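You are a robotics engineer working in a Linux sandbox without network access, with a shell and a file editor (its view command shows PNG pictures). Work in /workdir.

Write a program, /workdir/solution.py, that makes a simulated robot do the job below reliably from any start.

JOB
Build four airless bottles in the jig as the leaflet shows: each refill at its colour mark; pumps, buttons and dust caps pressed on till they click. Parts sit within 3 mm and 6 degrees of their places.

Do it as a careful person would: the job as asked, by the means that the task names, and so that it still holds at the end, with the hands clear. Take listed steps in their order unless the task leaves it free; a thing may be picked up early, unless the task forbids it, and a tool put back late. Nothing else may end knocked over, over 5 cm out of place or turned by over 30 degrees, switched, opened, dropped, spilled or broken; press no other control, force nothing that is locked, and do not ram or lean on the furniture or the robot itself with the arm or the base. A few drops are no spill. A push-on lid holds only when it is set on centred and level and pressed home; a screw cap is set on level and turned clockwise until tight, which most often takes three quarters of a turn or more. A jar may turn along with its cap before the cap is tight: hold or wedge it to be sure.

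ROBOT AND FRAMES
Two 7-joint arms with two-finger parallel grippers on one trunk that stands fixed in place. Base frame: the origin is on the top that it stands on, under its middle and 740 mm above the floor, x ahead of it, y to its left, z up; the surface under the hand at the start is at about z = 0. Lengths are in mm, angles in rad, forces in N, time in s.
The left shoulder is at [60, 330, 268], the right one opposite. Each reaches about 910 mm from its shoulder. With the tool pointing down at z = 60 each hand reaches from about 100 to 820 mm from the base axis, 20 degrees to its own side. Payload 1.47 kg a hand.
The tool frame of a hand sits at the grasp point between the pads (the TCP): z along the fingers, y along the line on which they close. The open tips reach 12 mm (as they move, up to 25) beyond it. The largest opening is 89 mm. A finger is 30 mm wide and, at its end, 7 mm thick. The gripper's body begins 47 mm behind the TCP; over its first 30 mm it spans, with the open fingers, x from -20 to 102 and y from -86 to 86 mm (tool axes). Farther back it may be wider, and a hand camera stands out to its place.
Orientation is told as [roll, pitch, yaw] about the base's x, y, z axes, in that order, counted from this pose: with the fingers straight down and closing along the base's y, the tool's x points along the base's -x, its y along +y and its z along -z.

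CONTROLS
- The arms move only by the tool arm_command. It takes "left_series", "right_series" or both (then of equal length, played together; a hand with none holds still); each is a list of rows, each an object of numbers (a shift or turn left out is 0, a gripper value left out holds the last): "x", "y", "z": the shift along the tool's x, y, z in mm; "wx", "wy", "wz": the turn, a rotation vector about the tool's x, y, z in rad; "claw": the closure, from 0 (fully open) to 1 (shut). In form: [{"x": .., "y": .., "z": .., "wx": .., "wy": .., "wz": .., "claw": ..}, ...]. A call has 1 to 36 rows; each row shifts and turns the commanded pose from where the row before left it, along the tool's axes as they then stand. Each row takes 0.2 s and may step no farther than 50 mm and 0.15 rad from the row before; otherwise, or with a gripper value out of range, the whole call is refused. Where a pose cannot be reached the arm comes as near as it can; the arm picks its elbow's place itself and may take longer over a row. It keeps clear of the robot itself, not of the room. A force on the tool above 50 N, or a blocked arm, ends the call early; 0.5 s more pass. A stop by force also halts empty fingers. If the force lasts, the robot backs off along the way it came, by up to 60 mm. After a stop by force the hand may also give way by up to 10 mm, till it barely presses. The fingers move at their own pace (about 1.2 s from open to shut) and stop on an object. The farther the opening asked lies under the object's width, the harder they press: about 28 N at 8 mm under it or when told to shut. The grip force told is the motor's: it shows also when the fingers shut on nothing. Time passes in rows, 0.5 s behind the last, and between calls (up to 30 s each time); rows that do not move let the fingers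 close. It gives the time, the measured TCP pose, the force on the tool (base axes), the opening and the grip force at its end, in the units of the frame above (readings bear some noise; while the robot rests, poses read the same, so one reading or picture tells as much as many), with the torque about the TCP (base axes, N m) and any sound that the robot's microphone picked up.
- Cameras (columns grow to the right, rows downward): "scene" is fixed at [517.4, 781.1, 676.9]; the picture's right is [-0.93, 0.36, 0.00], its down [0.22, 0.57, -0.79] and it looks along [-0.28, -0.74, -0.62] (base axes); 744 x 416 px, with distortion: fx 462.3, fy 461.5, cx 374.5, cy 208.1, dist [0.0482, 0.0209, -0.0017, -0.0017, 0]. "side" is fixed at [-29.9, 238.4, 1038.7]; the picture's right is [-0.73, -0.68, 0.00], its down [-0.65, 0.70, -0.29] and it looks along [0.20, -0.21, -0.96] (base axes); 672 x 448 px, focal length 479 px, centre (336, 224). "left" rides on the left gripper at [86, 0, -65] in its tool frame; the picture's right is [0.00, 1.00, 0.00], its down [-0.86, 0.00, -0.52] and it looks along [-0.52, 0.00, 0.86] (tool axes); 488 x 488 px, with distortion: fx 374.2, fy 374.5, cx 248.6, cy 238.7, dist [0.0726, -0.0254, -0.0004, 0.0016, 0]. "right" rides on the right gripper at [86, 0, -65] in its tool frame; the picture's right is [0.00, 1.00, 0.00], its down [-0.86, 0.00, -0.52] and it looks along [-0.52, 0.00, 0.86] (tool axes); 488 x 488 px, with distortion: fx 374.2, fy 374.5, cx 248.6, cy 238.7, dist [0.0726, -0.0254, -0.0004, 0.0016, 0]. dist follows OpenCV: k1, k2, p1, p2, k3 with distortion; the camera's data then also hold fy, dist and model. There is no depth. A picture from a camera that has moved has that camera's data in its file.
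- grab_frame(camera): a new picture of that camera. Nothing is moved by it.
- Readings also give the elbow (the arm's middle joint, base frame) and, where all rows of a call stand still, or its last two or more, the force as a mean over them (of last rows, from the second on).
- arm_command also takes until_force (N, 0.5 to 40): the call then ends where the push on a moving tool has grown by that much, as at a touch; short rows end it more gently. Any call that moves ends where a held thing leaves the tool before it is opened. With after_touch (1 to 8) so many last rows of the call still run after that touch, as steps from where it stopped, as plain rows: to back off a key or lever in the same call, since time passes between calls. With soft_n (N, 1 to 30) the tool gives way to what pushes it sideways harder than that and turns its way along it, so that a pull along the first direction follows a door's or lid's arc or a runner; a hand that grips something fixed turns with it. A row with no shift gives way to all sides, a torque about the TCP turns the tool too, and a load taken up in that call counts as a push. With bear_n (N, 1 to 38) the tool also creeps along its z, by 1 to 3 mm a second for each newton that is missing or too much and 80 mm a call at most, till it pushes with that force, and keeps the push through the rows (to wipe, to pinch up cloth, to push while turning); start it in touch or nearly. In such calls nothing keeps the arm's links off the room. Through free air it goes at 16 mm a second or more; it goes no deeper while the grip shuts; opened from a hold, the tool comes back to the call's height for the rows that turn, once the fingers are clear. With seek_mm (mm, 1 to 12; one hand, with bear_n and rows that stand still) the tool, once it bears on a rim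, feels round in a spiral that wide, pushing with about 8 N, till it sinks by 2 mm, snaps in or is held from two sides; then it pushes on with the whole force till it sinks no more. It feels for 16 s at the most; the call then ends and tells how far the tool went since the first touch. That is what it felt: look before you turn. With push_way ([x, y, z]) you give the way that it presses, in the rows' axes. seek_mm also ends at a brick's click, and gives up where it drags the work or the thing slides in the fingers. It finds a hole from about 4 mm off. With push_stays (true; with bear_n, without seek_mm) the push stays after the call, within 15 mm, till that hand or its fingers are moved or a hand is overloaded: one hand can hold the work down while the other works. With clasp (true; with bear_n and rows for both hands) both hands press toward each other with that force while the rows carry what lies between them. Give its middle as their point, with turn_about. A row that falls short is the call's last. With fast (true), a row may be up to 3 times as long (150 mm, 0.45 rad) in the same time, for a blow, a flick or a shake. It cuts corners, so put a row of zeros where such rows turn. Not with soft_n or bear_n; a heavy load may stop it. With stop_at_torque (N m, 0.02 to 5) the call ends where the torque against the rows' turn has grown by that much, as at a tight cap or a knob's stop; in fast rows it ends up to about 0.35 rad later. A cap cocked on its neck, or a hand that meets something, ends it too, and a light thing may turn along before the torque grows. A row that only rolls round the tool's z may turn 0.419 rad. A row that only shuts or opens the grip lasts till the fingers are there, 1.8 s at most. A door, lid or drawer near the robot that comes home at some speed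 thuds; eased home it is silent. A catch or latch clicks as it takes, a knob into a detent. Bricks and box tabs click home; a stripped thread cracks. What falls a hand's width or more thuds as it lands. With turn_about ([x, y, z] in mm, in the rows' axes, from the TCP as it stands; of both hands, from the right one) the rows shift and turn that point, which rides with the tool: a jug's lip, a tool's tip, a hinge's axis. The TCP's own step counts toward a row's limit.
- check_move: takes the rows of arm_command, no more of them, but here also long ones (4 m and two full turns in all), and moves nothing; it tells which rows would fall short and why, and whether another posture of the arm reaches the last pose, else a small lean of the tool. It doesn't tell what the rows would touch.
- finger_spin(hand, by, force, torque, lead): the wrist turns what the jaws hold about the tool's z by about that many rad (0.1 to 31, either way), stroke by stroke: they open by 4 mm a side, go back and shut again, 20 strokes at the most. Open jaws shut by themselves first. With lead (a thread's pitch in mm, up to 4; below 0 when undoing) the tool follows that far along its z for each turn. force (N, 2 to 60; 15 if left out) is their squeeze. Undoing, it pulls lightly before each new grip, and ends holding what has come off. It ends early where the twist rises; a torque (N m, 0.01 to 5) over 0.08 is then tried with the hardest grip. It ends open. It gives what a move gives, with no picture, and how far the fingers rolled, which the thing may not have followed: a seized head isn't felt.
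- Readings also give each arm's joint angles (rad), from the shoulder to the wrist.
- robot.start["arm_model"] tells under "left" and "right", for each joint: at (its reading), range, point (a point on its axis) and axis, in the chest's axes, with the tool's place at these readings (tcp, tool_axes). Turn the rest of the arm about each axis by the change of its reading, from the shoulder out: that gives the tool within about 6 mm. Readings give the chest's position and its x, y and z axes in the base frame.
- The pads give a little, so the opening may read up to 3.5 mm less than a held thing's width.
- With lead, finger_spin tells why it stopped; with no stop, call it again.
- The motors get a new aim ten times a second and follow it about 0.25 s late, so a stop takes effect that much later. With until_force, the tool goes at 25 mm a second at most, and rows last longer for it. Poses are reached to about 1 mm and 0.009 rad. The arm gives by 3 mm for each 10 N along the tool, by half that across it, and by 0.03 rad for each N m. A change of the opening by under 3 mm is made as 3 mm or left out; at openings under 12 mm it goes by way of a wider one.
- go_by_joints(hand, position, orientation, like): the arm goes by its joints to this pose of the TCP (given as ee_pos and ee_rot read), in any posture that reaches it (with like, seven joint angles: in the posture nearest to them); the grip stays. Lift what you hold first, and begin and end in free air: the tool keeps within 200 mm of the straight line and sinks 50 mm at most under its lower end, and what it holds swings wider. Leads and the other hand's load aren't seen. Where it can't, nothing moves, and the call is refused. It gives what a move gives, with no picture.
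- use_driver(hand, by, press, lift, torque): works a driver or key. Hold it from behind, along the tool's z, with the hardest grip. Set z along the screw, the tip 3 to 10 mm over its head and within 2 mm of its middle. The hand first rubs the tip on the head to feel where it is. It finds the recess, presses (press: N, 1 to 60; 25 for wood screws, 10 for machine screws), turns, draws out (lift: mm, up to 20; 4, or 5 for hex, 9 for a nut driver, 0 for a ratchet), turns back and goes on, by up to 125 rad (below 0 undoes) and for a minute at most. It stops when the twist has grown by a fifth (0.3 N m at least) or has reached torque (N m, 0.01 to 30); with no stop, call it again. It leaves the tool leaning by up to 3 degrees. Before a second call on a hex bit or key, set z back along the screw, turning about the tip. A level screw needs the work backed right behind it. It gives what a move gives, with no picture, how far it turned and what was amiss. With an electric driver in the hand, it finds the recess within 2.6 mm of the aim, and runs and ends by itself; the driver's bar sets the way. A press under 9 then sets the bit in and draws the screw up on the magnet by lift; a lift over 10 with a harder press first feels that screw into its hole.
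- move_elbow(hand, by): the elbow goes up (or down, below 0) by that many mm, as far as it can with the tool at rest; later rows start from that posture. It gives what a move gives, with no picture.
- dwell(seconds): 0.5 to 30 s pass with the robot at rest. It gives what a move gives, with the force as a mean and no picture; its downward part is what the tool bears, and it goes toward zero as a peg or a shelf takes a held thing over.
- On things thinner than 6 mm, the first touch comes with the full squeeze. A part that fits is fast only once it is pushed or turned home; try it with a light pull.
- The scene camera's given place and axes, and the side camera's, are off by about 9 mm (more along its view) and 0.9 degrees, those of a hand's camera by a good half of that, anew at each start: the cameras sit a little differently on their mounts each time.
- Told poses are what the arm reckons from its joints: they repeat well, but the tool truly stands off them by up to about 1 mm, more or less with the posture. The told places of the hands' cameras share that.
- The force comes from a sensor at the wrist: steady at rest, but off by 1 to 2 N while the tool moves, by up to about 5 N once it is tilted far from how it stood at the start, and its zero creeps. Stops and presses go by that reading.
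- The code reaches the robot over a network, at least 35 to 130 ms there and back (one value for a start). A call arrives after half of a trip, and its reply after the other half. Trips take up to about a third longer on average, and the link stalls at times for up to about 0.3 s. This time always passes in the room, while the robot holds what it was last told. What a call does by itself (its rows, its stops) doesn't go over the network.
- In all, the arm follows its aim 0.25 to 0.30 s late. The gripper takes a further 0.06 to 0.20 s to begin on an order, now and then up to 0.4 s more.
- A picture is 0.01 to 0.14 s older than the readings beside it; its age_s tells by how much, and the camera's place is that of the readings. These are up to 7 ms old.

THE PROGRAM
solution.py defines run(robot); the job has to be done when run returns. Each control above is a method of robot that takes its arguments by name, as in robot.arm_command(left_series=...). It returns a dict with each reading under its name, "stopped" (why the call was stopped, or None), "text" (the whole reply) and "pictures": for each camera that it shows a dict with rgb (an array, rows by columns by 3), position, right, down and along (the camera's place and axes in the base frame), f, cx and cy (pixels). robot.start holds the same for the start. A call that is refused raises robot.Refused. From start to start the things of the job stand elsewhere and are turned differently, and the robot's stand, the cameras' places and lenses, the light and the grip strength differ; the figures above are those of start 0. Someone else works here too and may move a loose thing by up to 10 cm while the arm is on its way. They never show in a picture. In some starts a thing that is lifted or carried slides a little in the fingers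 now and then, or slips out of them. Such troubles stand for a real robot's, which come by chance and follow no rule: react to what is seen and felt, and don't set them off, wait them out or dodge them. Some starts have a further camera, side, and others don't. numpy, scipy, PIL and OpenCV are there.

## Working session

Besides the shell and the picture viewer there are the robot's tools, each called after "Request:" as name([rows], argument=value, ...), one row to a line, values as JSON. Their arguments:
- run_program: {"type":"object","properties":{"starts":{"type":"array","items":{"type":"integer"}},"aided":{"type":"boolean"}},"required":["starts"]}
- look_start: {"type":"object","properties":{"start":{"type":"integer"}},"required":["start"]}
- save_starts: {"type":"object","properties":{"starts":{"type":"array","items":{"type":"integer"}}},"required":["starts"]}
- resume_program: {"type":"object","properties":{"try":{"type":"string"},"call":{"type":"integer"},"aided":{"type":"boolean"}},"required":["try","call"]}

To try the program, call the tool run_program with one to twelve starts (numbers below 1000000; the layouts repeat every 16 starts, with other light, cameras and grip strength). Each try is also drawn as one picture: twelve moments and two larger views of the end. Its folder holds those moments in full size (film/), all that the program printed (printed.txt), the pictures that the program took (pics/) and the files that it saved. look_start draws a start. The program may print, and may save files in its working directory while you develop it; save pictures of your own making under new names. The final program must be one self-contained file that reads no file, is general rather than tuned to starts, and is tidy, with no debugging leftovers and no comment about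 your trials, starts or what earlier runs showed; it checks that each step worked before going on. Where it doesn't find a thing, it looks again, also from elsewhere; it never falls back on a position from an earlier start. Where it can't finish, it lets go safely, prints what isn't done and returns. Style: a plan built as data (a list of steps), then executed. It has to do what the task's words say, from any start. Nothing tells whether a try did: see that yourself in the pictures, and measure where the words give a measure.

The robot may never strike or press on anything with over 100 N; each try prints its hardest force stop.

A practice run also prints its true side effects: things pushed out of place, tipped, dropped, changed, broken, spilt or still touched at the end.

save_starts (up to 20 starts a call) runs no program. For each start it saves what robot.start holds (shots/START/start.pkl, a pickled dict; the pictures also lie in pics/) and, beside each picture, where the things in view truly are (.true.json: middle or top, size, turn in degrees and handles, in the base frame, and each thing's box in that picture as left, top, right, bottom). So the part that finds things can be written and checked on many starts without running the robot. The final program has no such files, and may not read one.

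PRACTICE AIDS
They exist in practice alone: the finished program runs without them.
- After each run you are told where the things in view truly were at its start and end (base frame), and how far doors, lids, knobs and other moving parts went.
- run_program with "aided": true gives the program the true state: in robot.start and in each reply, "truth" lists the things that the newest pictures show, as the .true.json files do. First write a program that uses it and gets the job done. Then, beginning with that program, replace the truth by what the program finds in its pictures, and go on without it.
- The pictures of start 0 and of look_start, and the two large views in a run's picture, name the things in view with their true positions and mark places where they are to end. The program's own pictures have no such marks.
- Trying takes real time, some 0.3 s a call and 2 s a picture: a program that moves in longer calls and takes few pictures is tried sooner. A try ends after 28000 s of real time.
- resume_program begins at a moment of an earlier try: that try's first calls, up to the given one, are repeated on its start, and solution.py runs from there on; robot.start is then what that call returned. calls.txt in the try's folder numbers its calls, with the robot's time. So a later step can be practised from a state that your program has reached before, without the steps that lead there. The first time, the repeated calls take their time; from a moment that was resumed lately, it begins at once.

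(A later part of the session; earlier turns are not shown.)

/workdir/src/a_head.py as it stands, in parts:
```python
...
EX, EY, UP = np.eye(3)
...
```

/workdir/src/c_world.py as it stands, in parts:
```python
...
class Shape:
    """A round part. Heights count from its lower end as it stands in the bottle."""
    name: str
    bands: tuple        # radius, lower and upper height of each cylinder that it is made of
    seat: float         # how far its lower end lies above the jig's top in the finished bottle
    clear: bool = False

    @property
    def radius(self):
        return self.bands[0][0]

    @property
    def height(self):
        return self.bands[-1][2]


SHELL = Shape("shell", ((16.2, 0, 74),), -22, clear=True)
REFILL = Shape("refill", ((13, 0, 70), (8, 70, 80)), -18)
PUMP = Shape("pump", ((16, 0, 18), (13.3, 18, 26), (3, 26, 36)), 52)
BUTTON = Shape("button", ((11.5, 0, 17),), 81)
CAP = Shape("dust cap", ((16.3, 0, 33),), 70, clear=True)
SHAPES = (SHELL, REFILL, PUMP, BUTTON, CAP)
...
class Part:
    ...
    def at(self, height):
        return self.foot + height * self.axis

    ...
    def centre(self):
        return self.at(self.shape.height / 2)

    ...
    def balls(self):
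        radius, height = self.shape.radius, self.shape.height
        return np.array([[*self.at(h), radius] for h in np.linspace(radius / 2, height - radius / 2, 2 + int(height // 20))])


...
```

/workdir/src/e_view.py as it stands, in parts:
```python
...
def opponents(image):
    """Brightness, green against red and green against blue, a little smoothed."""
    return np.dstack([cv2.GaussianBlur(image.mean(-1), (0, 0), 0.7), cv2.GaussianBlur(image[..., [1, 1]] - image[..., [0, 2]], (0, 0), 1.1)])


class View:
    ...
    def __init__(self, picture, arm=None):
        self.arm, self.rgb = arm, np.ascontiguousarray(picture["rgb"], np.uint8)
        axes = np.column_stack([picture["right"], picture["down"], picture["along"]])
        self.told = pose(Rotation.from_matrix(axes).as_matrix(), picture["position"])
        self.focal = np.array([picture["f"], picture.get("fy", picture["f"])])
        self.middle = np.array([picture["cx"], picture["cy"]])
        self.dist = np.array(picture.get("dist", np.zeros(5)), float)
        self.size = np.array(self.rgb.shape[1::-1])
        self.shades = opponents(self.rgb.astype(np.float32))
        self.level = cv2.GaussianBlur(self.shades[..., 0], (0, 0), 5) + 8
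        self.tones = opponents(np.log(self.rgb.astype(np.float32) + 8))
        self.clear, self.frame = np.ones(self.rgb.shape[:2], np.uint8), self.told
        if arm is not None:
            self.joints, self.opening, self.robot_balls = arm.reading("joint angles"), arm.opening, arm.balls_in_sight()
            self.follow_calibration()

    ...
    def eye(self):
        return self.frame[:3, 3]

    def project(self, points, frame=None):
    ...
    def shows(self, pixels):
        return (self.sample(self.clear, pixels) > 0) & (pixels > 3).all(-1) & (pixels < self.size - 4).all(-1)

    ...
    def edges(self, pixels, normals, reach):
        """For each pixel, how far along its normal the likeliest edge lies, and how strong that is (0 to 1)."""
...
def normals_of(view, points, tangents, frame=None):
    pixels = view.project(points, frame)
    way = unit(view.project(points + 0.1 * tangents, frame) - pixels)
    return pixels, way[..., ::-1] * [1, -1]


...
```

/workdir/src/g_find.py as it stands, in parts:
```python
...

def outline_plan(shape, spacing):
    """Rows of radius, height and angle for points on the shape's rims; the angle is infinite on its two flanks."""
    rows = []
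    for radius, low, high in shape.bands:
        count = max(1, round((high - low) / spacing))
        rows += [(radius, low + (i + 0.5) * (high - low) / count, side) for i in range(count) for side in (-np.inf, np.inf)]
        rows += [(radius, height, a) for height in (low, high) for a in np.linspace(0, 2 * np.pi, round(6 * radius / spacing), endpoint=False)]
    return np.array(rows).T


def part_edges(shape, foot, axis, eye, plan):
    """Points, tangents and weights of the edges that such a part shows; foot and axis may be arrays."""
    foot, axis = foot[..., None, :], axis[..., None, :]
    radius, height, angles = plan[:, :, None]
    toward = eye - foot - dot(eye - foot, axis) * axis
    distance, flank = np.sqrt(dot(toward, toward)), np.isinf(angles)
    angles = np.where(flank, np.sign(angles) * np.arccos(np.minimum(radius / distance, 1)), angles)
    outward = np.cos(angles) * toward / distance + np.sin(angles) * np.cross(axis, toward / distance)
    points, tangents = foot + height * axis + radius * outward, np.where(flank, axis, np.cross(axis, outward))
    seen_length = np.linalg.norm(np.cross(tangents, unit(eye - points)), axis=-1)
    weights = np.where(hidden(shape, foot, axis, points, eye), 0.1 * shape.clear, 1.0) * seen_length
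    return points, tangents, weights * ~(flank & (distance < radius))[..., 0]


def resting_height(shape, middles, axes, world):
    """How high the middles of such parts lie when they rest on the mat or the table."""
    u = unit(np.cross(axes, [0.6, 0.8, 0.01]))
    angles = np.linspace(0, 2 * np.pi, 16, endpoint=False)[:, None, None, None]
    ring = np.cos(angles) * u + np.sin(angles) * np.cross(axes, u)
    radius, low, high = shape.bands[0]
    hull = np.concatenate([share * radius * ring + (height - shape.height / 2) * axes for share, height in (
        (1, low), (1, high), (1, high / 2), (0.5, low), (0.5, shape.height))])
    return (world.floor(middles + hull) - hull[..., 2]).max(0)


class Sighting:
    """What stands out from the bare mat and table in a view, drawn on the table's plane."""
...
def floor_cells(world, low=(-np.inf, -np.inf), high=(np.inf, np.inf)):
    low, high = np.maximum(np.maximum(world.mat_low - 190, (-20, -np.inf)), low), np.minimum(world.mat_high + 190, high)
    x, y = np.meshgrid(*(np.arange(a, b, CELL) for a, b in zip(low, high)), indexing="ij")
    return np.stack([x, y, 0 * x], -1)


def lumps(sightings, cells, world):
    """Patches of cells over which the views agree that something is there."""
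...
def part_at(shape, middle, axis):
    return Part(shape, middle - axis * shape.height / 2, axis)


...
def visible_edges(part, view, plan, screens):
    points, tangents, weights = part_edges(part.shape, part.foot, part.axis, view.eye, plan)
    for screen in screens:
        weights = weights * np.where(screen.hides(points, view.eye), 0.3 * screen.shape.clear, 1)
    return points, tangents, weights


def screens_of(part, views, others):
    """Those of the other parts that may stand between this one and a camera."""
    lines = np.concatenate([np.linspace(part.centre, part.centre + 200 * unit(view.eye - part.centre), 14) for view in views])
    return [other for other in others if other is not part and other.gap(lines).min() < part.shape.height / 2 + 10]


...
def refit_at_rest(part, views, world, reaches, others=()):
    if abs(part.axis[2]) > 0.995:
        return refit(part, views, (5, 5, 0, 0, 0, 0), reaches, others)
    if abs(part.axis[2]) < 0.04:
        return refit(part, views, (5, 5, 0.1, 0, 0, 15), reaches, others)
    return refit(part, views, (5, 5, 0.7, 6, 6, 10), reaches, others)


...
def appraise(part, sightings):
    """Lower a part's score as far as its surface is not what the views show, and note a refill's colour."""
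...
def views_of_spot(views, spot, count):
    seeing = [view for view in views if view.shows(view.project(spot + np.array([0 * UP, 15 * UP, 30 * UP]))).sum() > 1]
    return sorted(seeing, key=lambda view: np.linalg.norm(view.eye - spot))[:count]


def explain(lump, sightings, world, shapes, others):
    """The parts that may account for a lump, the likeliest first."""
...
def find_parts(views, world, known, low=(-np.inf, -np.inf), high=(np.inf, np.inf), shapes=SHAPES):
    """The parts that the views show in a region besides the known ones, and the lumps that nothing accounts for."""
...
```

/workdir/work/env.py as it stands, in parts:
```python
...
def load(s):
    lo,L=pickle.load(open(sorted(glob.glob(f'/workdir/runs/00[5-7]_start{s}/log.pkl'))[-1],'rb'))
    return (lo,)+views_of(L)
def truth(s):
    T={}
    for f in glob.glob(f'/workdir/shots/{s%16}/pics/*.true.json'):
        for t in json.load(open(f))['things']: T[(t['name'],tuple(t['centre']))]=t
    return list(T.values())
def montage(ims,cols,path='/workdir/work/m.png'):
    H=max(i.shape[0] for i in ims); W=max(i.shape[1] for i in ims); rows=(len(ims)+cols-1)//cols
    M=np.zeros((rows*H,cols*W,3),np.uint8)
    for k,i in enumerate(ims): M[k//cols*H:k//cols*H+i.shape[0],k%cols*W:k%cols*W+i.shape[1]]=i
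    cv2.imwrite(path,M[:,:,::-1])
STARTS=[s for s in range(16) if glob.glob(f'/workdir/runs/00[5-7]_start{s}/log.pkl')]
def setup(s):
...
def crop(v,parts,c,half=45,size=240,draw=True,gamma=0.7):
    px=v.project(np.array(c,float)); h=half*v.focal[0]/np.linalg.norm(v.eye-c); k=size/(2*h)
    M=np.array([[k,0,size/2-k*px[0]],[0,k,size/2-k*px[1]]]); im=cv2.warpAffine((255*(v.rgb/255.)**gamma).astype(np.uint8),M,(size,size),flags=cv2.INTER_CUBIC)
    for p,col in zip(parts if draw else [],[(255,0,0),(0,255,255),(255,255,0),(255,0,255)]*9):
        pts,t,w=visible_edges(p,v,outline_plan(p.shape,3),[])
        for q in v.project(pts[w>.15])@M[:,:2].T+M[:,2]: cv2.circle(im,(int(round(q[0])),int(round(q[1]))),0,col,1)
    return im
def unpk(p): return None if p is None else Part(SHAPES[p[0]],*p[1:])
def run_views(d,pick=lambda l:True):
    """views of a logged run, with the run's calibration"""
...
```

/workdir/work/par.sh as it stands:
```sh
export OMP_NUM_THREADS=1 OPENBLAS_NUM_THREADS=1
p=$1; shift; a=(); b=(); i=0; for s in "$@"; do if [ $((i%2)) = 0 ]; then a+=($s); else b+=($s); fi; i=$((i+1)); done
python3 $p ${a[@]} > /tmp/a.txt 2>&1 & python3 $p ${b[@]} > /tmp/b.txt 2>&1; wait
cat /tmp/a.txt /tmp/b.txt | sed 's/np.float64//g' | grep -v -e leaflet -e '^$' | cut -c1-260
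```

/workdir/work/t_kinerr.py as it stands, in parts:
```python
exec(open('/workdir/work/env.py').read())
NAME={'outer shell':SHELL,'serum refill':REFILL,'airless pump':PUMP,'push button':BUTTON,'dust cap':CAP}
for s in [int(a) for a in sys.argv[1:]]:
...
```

View /workdir/work/m.png

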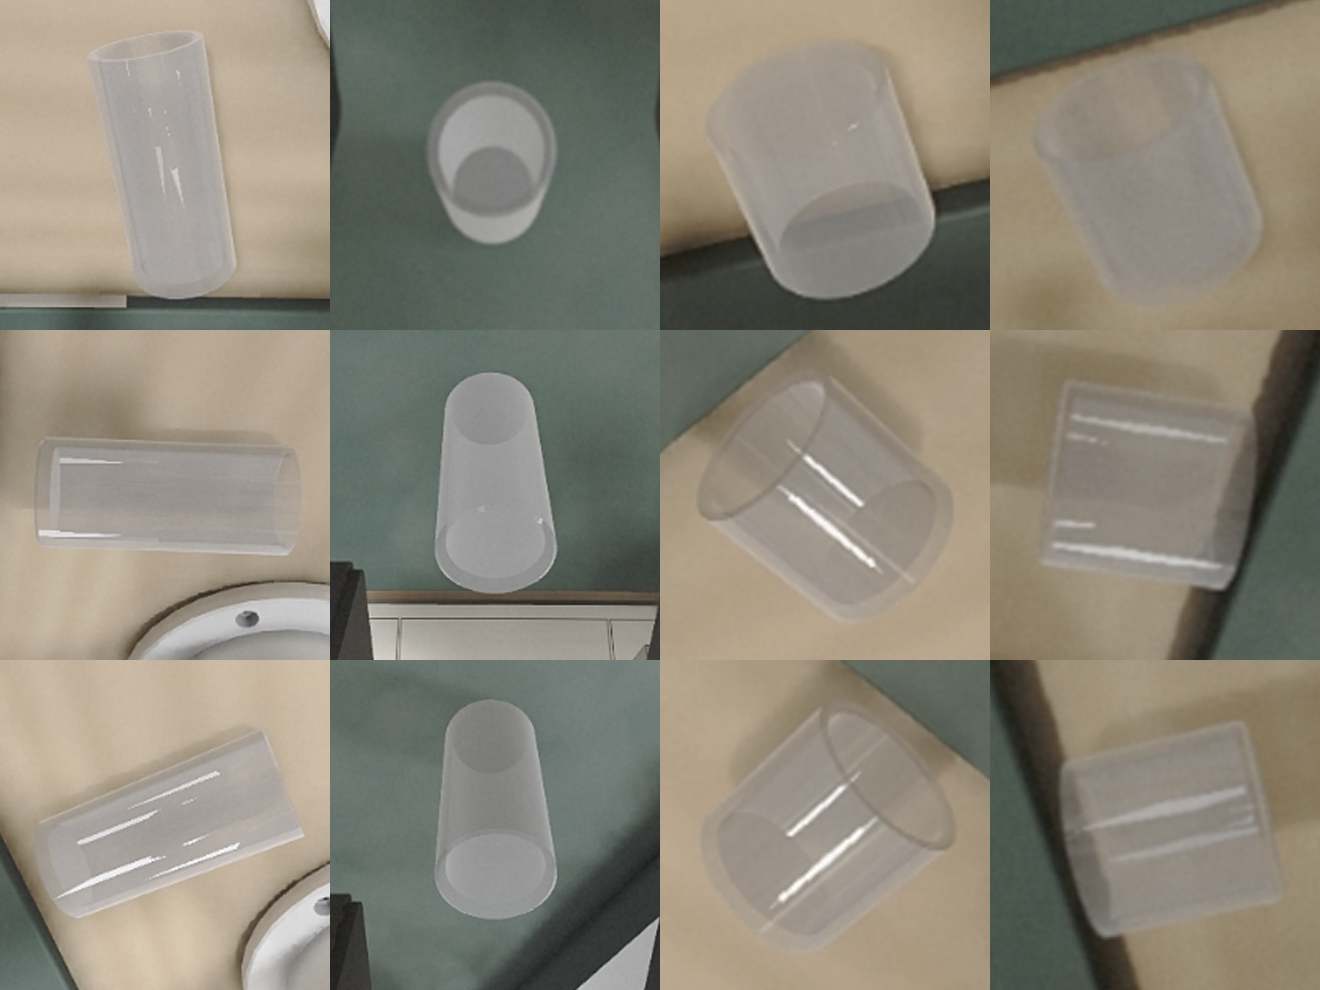

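```bash
cd /workdir
cat > work/v6.py <<'E'
exec(open('/workdir/work/env.py').read())
L=pickle.load(open('/workdir/runs/004_start6/log.pkl','rb'))
if isinstance(L,tuple): L=L[1]
ims=[]
for tag,h,r,p in L:
    if tag in('button_below','pump_below','button_side'): ims.append(cv2.resize(np.ascontiguousarray(p['rgb'][124:364,124:364]),(330,330),interpolation=cv2.INTER_CUBIC))
for s in (4,7):
    W,arms,V=setup(s)
    for q in truth(s):
        if q['name']=='push button' and q['tilt']>20:
            c=np.array(q['centre'],float); print(s,q['centre'],q['tilt'])
            ims+=[crop(v,[],c,25,330,False) for v in views_of_spot(V,c,2)]
montage(ims,4)
E
python3 work/v6.py 2>&1 | grep -v leaflet
```

```text
(no output)
```

```bash
cd /workdir && python3 - <<'E' 2>&1 | grep -v leaflet
exec(open('/workdir/work/env.py').read())
ims=[cv2.imread('/workdir/work/m.png')[:,:,::-1]]; print(ims[0].shape)
ims=[ims[0][:330,i*330:i*330+330] for i in range(3)]
for s in (4,7):
    W,arms,V=setup(s)
    for p in map(unpk,pickle.load(open(f'/workdir/work/parts{s}.pkl','rb'))):
        if p.shape is BUTTON and not p.upright:
            print(s,p.centre,p.axis,W.mat_high); ims+=[crop(v,[],p.centre,22,330,False) for v in views_of_spot(V,p.centre,3)]
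montage(ims,3)
E
```

```text
(330, 1320, 3)
4 [ 527.59 -125.67   11.49] [-0.97  0.24  0.  ] [508.61 559.44]
7 [ 531.83 -309.57   11.49] [1.   0.01 0.  ] [508.52 460.52]
```

View /workdir/work/m.png

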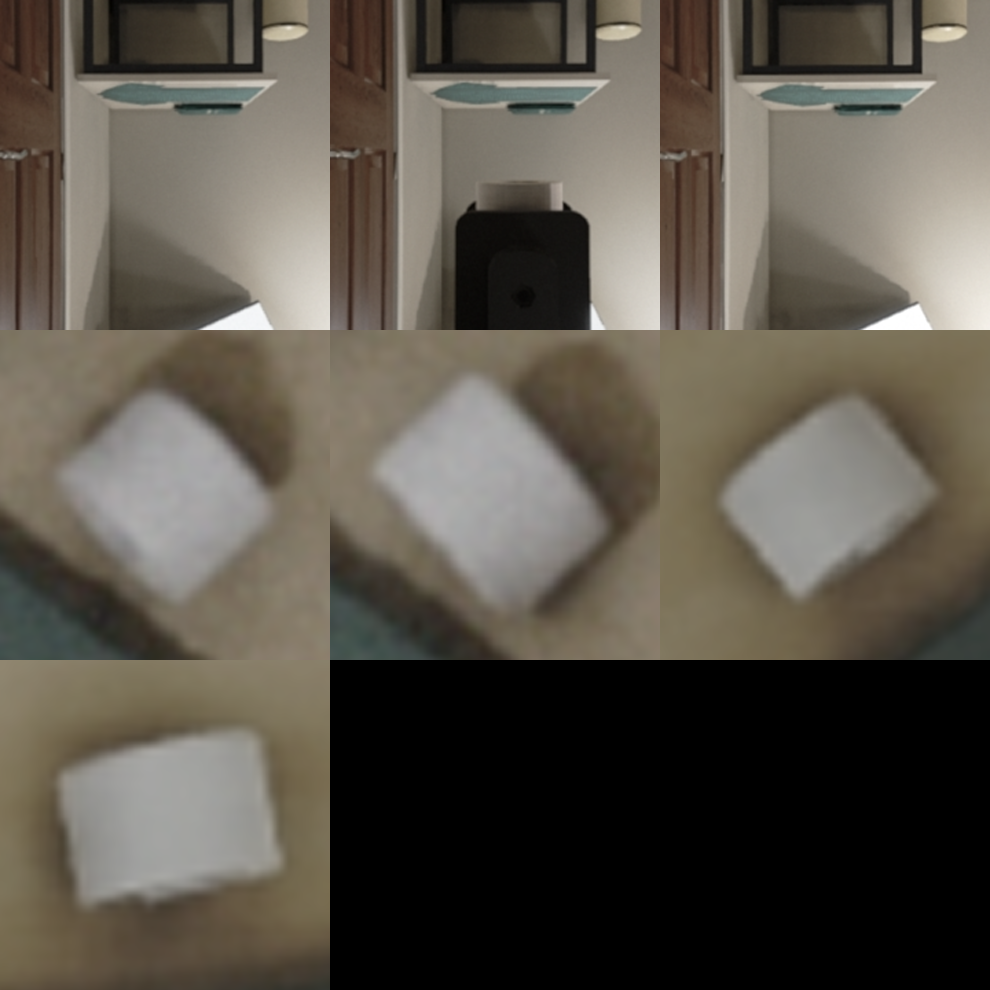

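```bash
cd /workdir && python3 - <<'E'
import re
p='src/c_world.py'; s=open(p).read()
s=s.replace('''    seat: float         # how far its lower end lies above the jig's top in the finished bottle
    clear: bool = False
''','''    seat: float         # how far its lower end lies above the jig's top in the finished bottle
    clear: bool = False
    rings: tuple = ()   # radius and height of further circles that show on it
    faint: tuple = ()   # the bands whose sides hardly show
''')
s=s.replace('((16.2, 0, 74),), -22, clear=True)','((16.5, 0, 74),), -22, clear=True, rings=((13.8, 74),))')
s=s.replace('((16, 0, 18), (13.3, 18, 26), (3, 26, 36)), 52)','((16.5, 0, 18), (13.5, 18, 26), (3.2, 26, 35)), 52, faint=(0, 2))')
s=s.replace('((16.3, 0, 33),)','((16.5, 0, 33),)')
open(p,'w').write(s)
p='src/g_find.py'; s=open(p).read()
a=s.index('def outline_plan'); b=s.index('def part_edges')
s=s[:a]+'''def outline_plan(shape, spacing):
    """Rows of radius, height, angle and weight for points on the shape's rims; the angle is infinite on its two flanks."""
    rows, rims = [], [(*ring, 1) for ring in shape.rings]
    for i, (radius, low, high) in enumerate(shape.bands):
        count, weight = max(1, round((high - low) / spacing)), 0.3 if i in shape.faint else 1
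        rows += [(radius, low + (k + 0.5) * (high - low) / count, side, weight) for k in range(count) for side in (-np.inf, np.inf)]
        rims += [(radius, low, weight), (radius, high, 1)]
    for radius, height, weight in rims:
        rows += [(radius, height, a, weight) for a in np.linspace(0, 2 * np.pi, round(6 * radius / spacing), endpoint=False)]
    return np.array(rows).T


'''+s[b:]
s=s.replace("radius, height, angles = plan[:, :, None]","radius, height, angles, plainness = plan[:, :, None]")
s=s.replace("return points, tangents, weights * ~(flank & (distance < radius))[..., 0]","return points, tangents, weights * (plainness * ~(flank & (distance < radius)))[..., 0]")
open(p,'w').write(s)
E
cat > work/t_dims.py <<'E'
exec(open('/workdir/work/env.py').read())
# joint fit of rim radii and heights: residuals of each edge element, by view direction
import collections,dataclasses
inst=collections.defaultdict(list)
for d in sys.argv[1:]:
    W,rig,V=run_views(d); parts=[unpk(p) for p in next((v for v in V if 'pick' in v.log['stack']),V[-1]).log['loose']]
    for p in parts:
        if not p.upright: continue
        vs=[v for v in V if v.log['held'] is None and np.linalg.norm(v.eye-p.centre)<270 and v.shows(v.project(p.balls()[:,:3])).all() and (not v.log['loose'] or min(np.linalg.norm(q[1]-p.foot) for q in v.log['loose'])<5)]
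        far=views_of_spot([v for v in V if not v.log['loose']],p.centre,3)
        if len(vs)<2: continue
        p=refit_at_rest(p,vs+far,W,(2,1.2,.8),parts)
        if p.score>.4: inst[p.shape].append((p,vs,parts))
for s in SHAPES:
    plan0=outline_plan(s,2); flank=np.isinf(plan0[2]); keys=[(r,None if f else h) for r,h,f in zip(plan0[0].tolist(),plan0[1].tolist(),flank)]; U=sorted(set(keys),key=str); idx=np.array([U.index(k) for k in keys])
    x=np.zeros((len(U),2))
    for it in range(6):
        A=np.zeros((len(U),2,2))+np.eye(2)*.5; b=-x*.5; st=np.zeros((len(U),2))
        plan=plan0.copy(); plan[:2]+=x[idx].T
        for k,(p,vs,parts) in enumerate(inst[s]):
            for v in vs:
                w=visible_edges(p,v,plan0,screens_of(p,[v],[q for q in parts if np.linalg.norm(q.centre-p.centre)>10]))[2]/plan0[3]
                P,T,_=part_edges(s,p.foot,p.axis,v.eye,plan); px,n=normals_of(v,P,T); use=(w>.3)&v.shows(px)
                wd=max(1.5,1.2*v.focal[0]/np.linalg.norm(v.eye-p.centre)); o,g=v.edges(px,n,wd)
                J=np.stack([((v.project(part_edges(s,p.foot,p.axis,v.eye,plan+np.eye(4)[j][:,None]*1e-3)[0])-px)*n).sum(1)/1e-3 for j in (0,1)],1); J[flank,1]=0
                t=use*w*g/(1+(o/(.45*wd))**2)**2
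                np.add.at(A,idx,t[:,None,None]*J[:,:,None]*J[:,None]); np.add.at(b,idx,(t*o)[:,None]*J); np.add.at(st,idx,np.c_[use*w*g*np.exp(-(o/wd)**2),use*w])
        x+=np.linalg.solve(A,b[...,None])[...,0]
    print(s.name,len(inst[s]),' '.join(f"{u}->({u[0]+d[0]:.2f},{'-' if u[1] is None else round(u[1]+d[1],1)}) m{m[0]/(m[1]+1e-9):.2f}" for u,d,m in zip(U,x,st)))
E
python3 work/t_dims.py 016_start1 020_start2 020_start5 020_start9 021_start1
```

```text
shell 19 (13.8, 74.0)->(13.80,73.9) m0.60 (16.5, 0.0)->(16.62,1.2) m0.92 (16.5, 74.0)->(16.52,74.1) m0.73 (16.5, None)->(16.63,-) m0.90
refill 13 (13.0, 0.0)->(13.03,2.1) m0.89 (13.0, 70.0)->(13.06,68.9) m0.86 (13.0, None)->(13.07,-) m0.93 (8.0, 70.0)->(8.04,69.8) m0.89 (8.0, 80.0)->(8.08,79.0) m0.85 (8.0, None)->(8.04,-) m0.91
pump 17 (13.5, 18.0)->(13.35,17.7) m0.67 (13.5, 26.0)->(13.50,25.3) m0.79 (13.5, None)->(13.29,-) m0.72 (16.5, 0.0)->(16.27,-0.2) m0.51 (16.5, 18.0)->(16.40,18.0) m0.78 (16.5, None)->(16.22,-) m0.63 (3.2, 26.0)->(3.37,26.1) m0.63 (3.2, 35.0)->(3.15,35.5) m0.56 (3.2, None)->(3.28,-) m0.56
button 9 (11.5, 0.0)->(11.61,0.2) m0.85 (11.5, 17.0)->(11.27,16.6) m0.90 (11.5, None)->(11.55,-) m0.87
dust cap 7 (16.5, 0.0)->(16.66,0.1) m0.88 (16.5, 33.0)->(16.40,32.7) m0.67 (16.5, None)->(16.66,-) m0.84
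```

```bash
cd /workdir && python3 - <<'E'
p='src/c_world.py'; s=open(p).read()
s=s.replace('((16.5, 0, 74),)','((16.55, 1, 74),)').replace('((13, 0, 70), (8, 70, 80))','((13.05, 2, 69), (8.05, 69.5, 79.2))')
s=s.replace('((16.5, 0, 18), (13.5, 18, 26), (3.2, 26, 35))','((16.4, 0, 18), (13.4, 18, 25.4), (3.25, 25.8, 35.6))').replace('((11.5, 0, 17),)','((11.5, 0.2, 16.6),)').replace('((16.5, 0, 33),)','((16.6, 0, 32.8),)')
s=s.replace("# radius, lower and upper height of each cylinder that it is made of","# radius, lower and upper height of each cylinder that it is made of, as they show")
open(p,'w').write(s)
p='src/g_find.py'; s=open(p).read()
s=s.replace("radius, low, high = shape.bands[0]\n    hull","radius, _, high = shape.bands[0]\n    hull").replace("(1, low), (1, high), (1, high / 2), (0.5, low), (0.5, shape.height)","(1, 0), (1, high), (1, high / 2), (0.5, 0), (0.5, shape.height)")
open(p,'w').write(s)
E
rm -f work/cache*.pkl; bash work/par.sh work/t_find.py 0 1 2 3 4 5 6 7 8 9 10 11 12 13 15
```

```text
0 [4, 4, 4, 4, 4] bgpy minscore [(0.51), (0.76), (0.71), (0.79), (0.57)] err [-0.31 -0.1 ] [0.23 0.22] rest [] 10 s
   odd refill [138. 420.  13.] [-1.    0.02  0.  ] 0.76
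   odd pump [ 175. -270.   24.] [-0.4   0.01  0.92] 0.71
   odd dust cap [ 529. -158.   17.] [1. 0. 0.] 0.57
2 [4, 4, 4, 4, 4] bgpy minscore [(0.7), (0.78), (0.72), (0.8), (0.64)] err [-0.92  0.27] [0.15 0.28] rest [] 8 s
   odd pump [171. -52.  22.] [-0.36 -0.    0.93] 0.78
4 [4, 4, 5, 4, 3] bgpy minscore [(0.63), (0.76), (0.56), (0.77), (0.8)] err [ 0.09 -0.03] [0.55 0.36] rest [((557.0), (-498.0), 40)] 7 s
   BAD dust cap [217.0, -299.0, 27.0] tilt 0 got pump [11.3  0.5  0.8] [ 0.  0. -1.] 0.56
   odd button [ 528. -126.   11.] [-0.98  0.21  0.  ] 0.77
   odd pump [ 228. -299.   28.] [ 0.  0. -1.] 0.56
6 [4, 4, 4, 4, 4] bgpy minscore [(0.65), (0.6), (0.71), (0.8), (0.69)] err [ 0.15 -0.62] [0.46 0.2 ] rest [] 7 s
   BAD serum refill [237.0, 193.0, 50.0] tilt 0 got refill [ 0.4 -2.8 -0.4] [0. 0. 1.] 0.60
   odd refill [570. 164.  13.] [ 1.   -0.02  0.  ] 0.76
8 [4, 4, 4, 4, 4] bgpy minscore [(0.6), (0.77), (0.75), (0.73), (0.45)] err [-0.06  0.42] [0.38 0.41] rest [((305.0), (-6.0), 63)] 9 s
   odd pump [121. 157.  22.] [-0.35 -0.    0.94] 0.78
   odd dust cap [106. -49.  17.] [1.   0.01 0.  ] 0.45
10 [4, 4, 4, 4, 4] bgpy minscore [(0.56), (0.75), (0.72), (0.56), (0.79)] err [-0.31 -0.24] [0.2  0.17] rest [] 6 s
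   BAD push button [176.0, -366.0, 13.0] tilt 30 got button [2.7 0.5 5.3] [0. 0. 1.] 0.56
   odd pump [ 172. -120.   22.] [-0.39 -0.    0.92] 0.74
12 [4, 4, 4, 4, 3] bgpy minscore [(0.41), (0.73), (0.76), (0.87), (0.81)] err [-0.24 -0.15] [0.76 0.33] rest [((207.0), (-111.0), 171)] 10 s
   BAD dust cap [204.0, -102.0, 27.0] tilt 0 got pump [ 67.9 -44.9   0.8] [0. 0. 1.] 0.78
   odd shell [161. 210.  37.] [0. 0. 1.] 0.41
15 [4, 4, 4, 4, 4] bgpy minscore [(0.67), (0.8), (0.73), (0.7), (0.69)] err [-0.4   0.61] [0.35 0.29] rest [] 7 s
1 [4, 4, 4, 4, 4] bgpy minscore [(0.47), (0.76), (0.7), (0.83), (0.6)] err [-0.65  0.08] [0.35 0.41] rest [] 8 s
3 [4, 4, 4, 4, 3] bgpy minscore [(0.49), (0.78), (0.58), (0.83), (0.72)] err [-0.64 -0.11] [0.31 0.23] rest [((540.0), (-196.0), 339)] 11 s
   odd pump [167. 105.  22.] [-0.36  0.01  0.93] 0.58
5 [4, 4, 4, 4, 4] bgpy minscore [(0.58), (0.81), (0.71), (0.78), (0.37)] err [-0.35 -0.17] [0.27 0.32] rest [] 9 s
   odd refill [555. 358.  13.] [ 1.   -0.04  0.  ] 0.81
   odd dust cap [ 164. -127.   17.] [ 1.   -0.01  0.  ] 0.49
   odd dust cap [ 537. -156.   17.] [-0.96  0.29  0.  ] 0.37
7 [4, 4, 4, 4, 4] bgpy minscore [(0.57), (0.67), (0.66), (0.8), (0.74)] err [-0.03  0.88] [0.8  0.51] rest [] 8 s
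   odd button [ 532. -310.   12.] [1.   0.02 0.  ] 0.80
   odd pump [175.  23.  23.] [-0.4  -0.02  0.91] 0.66
9 [3, 4, 4, 4, 3] bgpy minscore [(0.69), (0.5), (0.69), (0.81), (0.7)] err [-0.75 -0.17] [0.17 0.25] rest [((139.0), (233.0), 480), ((162.0), (50.0), 286), ((295.0), (435.0), 196)] 11 s
   BAD outer shell [132.0, 232.0, 16.0] tilt 90 got pump [  33.2 -125.4    1.8] [0. 0. 1.] 0.69
   BAD serum refill [327.0, 431.0, 50.0] tilt 0 got refill [-2.4  0.8 -0.4] [0. 0. 1.] 0.50
   BAD dust cap [169.0, 50.0, 21.0] tilt 20 got pump [-3.8 56.6 -3.2] [0. 0. 1.] 0.69
11 [3, 4, 4, 4, 4] bgpy minscore [(0.65), (0.82), (0.66), (0.81), (0.48)] err [-0.12  0.35] [0.34 0.23] rest [((170.0), (198.0), 260)] 10 s
   BAD outer shell [168.0, 197.0, 37.0] tilt 0 got refill [43.9 74.6 12.6] [0. 0. 1.] 0.83
   odd dust cap [ 162. -283.   17.] [1. 0. 0.] 0.76
   odd pump [171. -25.  22.] [-0.35 -0.01  0.94] 0.66
   odd dust cap [ 531. -288.   17.] [ 1.   -0.02  0.  ] 0.48
13 [4, 4, 4, 4, 4] bgpy minscore [(0.71), (0.48), (0.73), (0.7), (0.45)] err [-0.6  -0.62] [0.23 0.17] rest [((94.0), (401.0), 28), ((119.0), (403.0), 56), ((300.0), (76.0), 33)] 10 s
   BAD serum refill [97.0, 413.0, 13.0] tilt 90 got refill [ 2.5  3.7 10. ] [-1.   -0.02  0.  ] 0.48
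   odd refill [100. 417.  23.] [-1.   -0.02  0.  ] 0.48
   odd dust cap [ 495. -231.   17.] [ 1.   -0.02  0.  ] 0.45
```

```bash
cd /workdir && cat > work/t_find.py <<'E'
exec(open('/workdir/work/env.py').read())
import os
exec(os.environ.get('X',''))
NAME={'outer shell':SHELL,'serum refill':REFILL,'airless pump':PUMP,'push button':BUTTON,'dust cap':CAP}
for s in [int(a) for a in sys.argv[1:]] or STARTS:
    W,arms,V=setup(s); t=time.time(); F,rest=find_parts(V,W,[]); T=truth(s); err=[]; notes=[]
    pickle.dump([(SHAPES.index(p.shape),p.foot,p.axis,p.colour,p.score) for p in F],open(f'/workdir/work/parts{s}.pkl','wb'))
    for q in T:
        p=min(F,key=lambda p:np.linalg.norm(p.centre-q['centre'])); d=p.centre-q['centre']
        if p.shape is not NAME[q['name']] or np.linalg.norm(d)>2.6 or abs(np.degrees(np.arccos(abs(p.axis[2])))-q['tilt'])>5: notes.append(f"BAD {q['name'].split()[1]}{np.int32(q['centre'])} t{q['tilt']}"+(f" got {p.shape.name} {d.round(1)} {p.score:.2f}" if np.linalg.norm(d)<20 else ' missed'))
    print(s,''.join(str(sum(p.shape is x for p in F)) for x in SHAPES),*[f"{100*min([p.score for p in F if p.shape is x]+[9]):.0f}" for x in SHAPES],'rest',*[np.int32([*l.mean(0)[:2],len(l)]) for l in rest],*notes)
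E
for w in 1.8 3; do echo "== $w"; X="
def opponents2(image): return opponents(image)*np.float32([1,$w,$w])
_i=View.__init__
def _n(s,*a):
    _i(s,*a); s.shades=s.shades*np.float32([1,$w,$w])
View.__init__=_n" bash work/par.sh work/t_find.py 0 1 3 4 5 8 9 10 11 12 13 6; done
```

```text
== 1.8
0 44444 55 79 72 80 66 rest
3 44444 58 80 59 84 40 rest
5 44444 59 82 72 79 48 rest
9 44443 37 54 71 82 73 rest [162  49 286] [294 434 196] BAD cap[169  50  21] t20 missed
11 44444 41 83 67 82 59 rest
13 44444 72 59 73 70 55 rest [300  75  33]
1 44444 53 79 70 83 63 rest
4 44543 65 76 57 79 83 rest [ 557 -497   40] BAD cap[ 217 -299   27] t0 got pump [11.2  0.5  0.8] 0.57
8 44444 60 79 75 74 56 rest [304  -5  63]
10 44444 57 77 73 56 79 rest BAD button[ 176 -366   13] t30 got button [2.6 0.5 5.3] 0.56
12 44443 48 75 76 87 83 rest [ 207 -110  171] BAD cap[ 204 -102   27] t0 missed
6 44444 66 62 72 81 73 rest
== 3
0 44444 61 78 71 81 70 rest
3 44444 67 80 60 85 52 rest
5 44444 60 82 73 82 67 rest
9 44443 48 57 72 82 75 rest [162  49 286] [295 434 197] BAD cap[169  50  21] t20 missed
11 44444 48 81 67 85 64 rest
13 44444 73 72 73 71 70 rest [300  75  33]
1 44444 62 78 71 84 67 rest
4 44543 67 76 58 80 83 rest [ 557 -497   40] BAD cap[ 217 -299   27] t0 got pump [11.2  0.5  0.8] 0.58
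8 44444 61 78 76 73 67 rest [304  -5  63]
10 44444 57 77 73 55 80 rest BAD button[ 176 -366   13] t30 got button [2.6 0.5 5.3] 0.55
12 44443 57 77 77 87 83 rest [ 207 -110  171] BAD cap[ 204 -102   27] t0 missed
6 44444 67 64 73 82 78 rest
```

```bash
cd /workdir && python3 - <<'E'
p='src/e_view.py'; s=open(p).read()
s=s.replace("self.shades = opponents(self.rgb.astype(np.float32))","self.shades = opponents(self.rgb.astype(np.float32)) * np.float32([1, 3, 3])")
open(p,'w').write(s)
E
cat > work/v7.py <<'E'
exec(open('/workdir/work/env.py').read())
ims=[]
for s,c in ((9,(169,50,21)),(9,(300,434,30)),(4,(217,-299,27)),(12,(204,-102,27)),(10,(176,-366,13))):
    W,arms,V=setup(s); c=np.array(c,float); P=[p for p in map(unpk,pickle.load(open(f'/workdir/work/parts{s}.pkl','rb'))) if np.linalg.norm(p.centre-c)<60]
    vs=views_of_spot(V,c,3); print(s,len(views_of_spot(V,c,9)),W.mat_low)
    ims.append([crop(v,P,c,50,250) for v in vs]+[np.zeros((250,250,3),np.uint8)]*(3-len(vs)))
montage([r[k] for k in range(3) for r in ims],5)
E
python3 work/v7.py
```

```text
9 9 [ 187.51 -320.14]
9 4 [ 187.51 -320.14]
4 3 [ 188.61 -320.56]
12 7 [ 187.9  -420.44]
10 1 [ 187.89 -420.  ]
```

View /workdir/work/m.png

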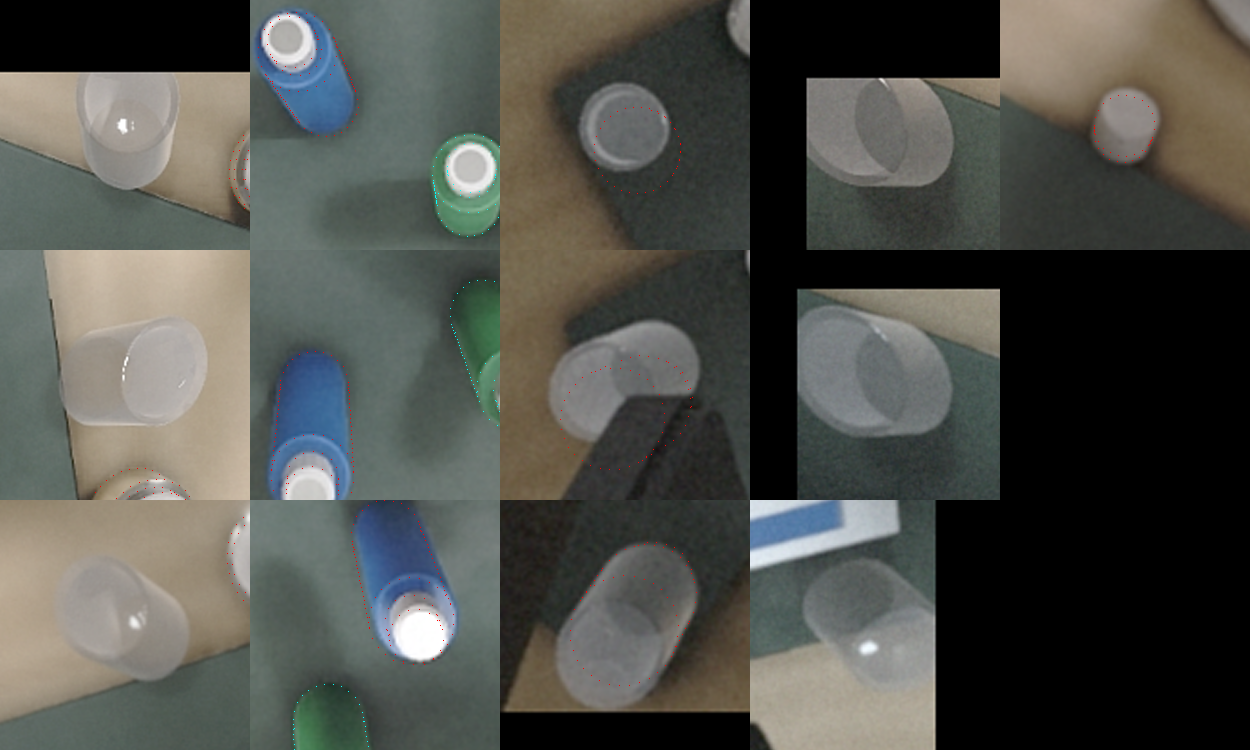

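```bash
cd /workdir && cat > work/t_dbg.py <<'E'
exec(open('/workdir/work/env.py').read())
D=lambda p:f"{p.shape.name}{p.centre.round(1)}{p.axis.round(2)} {p.score:.2f}"
for s,c,sh,ax in ((9,(169,50,21),CAP,(-.34,0,.94)),(9,(327,431,50),REFILL,UP),(4,(217,-299,27),CAP,UP),(12,(204,-102,27),CAP,UP),(10,(176,-366,13),BUTTON,(-.5,0,.866))):
    W,arms,V=setup(s); c=np.array(c,float); cells=floor_cells(W,c[:2]-170,c[:2]+170); S=[Sighting(v,W,cells) for v in V]
    vs=views_of_spot(V,c,5); p=refit_at_rest(part_at(sh,c,np.array(ax,float)),vs,W,(2.5,1.5,1)); print('==',s,'true fit',D(p),'appraised',D(appraise(p,[x for x in S if x.view in vs])))
    L=min(lumps(S,floor_cells(W,c[:2]-60,c[:2]+60),W),key=lambda l:np.linalg.norm(l.mean(0)-c)); print(' lump',L.mean(0),len(L),L.min(0),L.max(0))
    _s=search
    def search(shape,spots,axes,views,world):
        r=_s(shape,spots,axes,views,world)
        if shape is sh: print('   guess',round(r[0][0],2),D(r[0][1]),round(r[1][0],2),D(r[1][1]))
        return r
    print(' ',*[D(p) for p in explain(L,S,W,SHAPES,[])[:3]]); search=_s
E
python3 work/t_dbg.py
```

```text
== 9 true fit dust cap[168.   50.3  20.8][-0.34 -0.05  0.94] 0.72 appraised dust cap[168.   50.3  20.8][-0.34 -0.05  0.94] 0.72
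 lump [162.41  49.29   0.  ] 293 [141.  34.   0.] [183.  66.   0.]
   guess 0.24 dust cap[164.   50.   16.4][0. 0. 1.] 0.00 0.18 dust cap[172.   52.   26.4][0. 0. 1.] 0.00
   guess 0.15 dust cap[168.   51.   22.1][0.81 0.59 0.  ] 0.00 0.15 dust cap[165.   51.   16.6][-0.95  0.31  0.  ] 0.00
  dust cap[164.   49.9  16.4][0. 0. 1.] 0.33 dust cap[168.2  50.9  22.1][0.81 0.58 0.  ] 0.30 dust cap[171.8  51.9  26.4][0. 0. 1.] 0.28
== 9 true fit refill[326.5 430.9  50. ][0. 0. 1.] 0.82 appraised refill[326.5 430.9  50. ][0. 0. 1.] 0.82
 lump [308.28 432.62   0.  ] 505 [269. 411.   0.] [343. 451.   0.]
   guess 0.38 refill[328.  432.   49.6][0. 0. 1.] 0.00 0.11 refill[320.  436.   49.6][0. 0. 1.] 0.00
  refill[326.8 431.2  49.6][0. 0. 1.] 0.79 pump[328.2 427.9  27.8][ 0.  0. -1.] 0.33 button[324.7 431.7  18.3][0. 0. 1.] 0.11
== 4 true fit dust cap[ 218.  -299.2   27. ][0. 0. 1.] 0.83 appraised dust cap[ 218.  -299.2   27. ][0. 0. 1.] 0.51Traceback (most recent call last):
  File "/workdir/work/t_dbg.py", line 6, in <module>
    L=min(lumps(S,floor_cells(W,c[:2]-60,c[:2]+60),W),key=lambda l:np.linalg.norm(l.mean(0)-c)); print(' lump',L.mean(0),len(L),L.min(0),L.max(0))
ValueError: min() iterable argument is empty
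```

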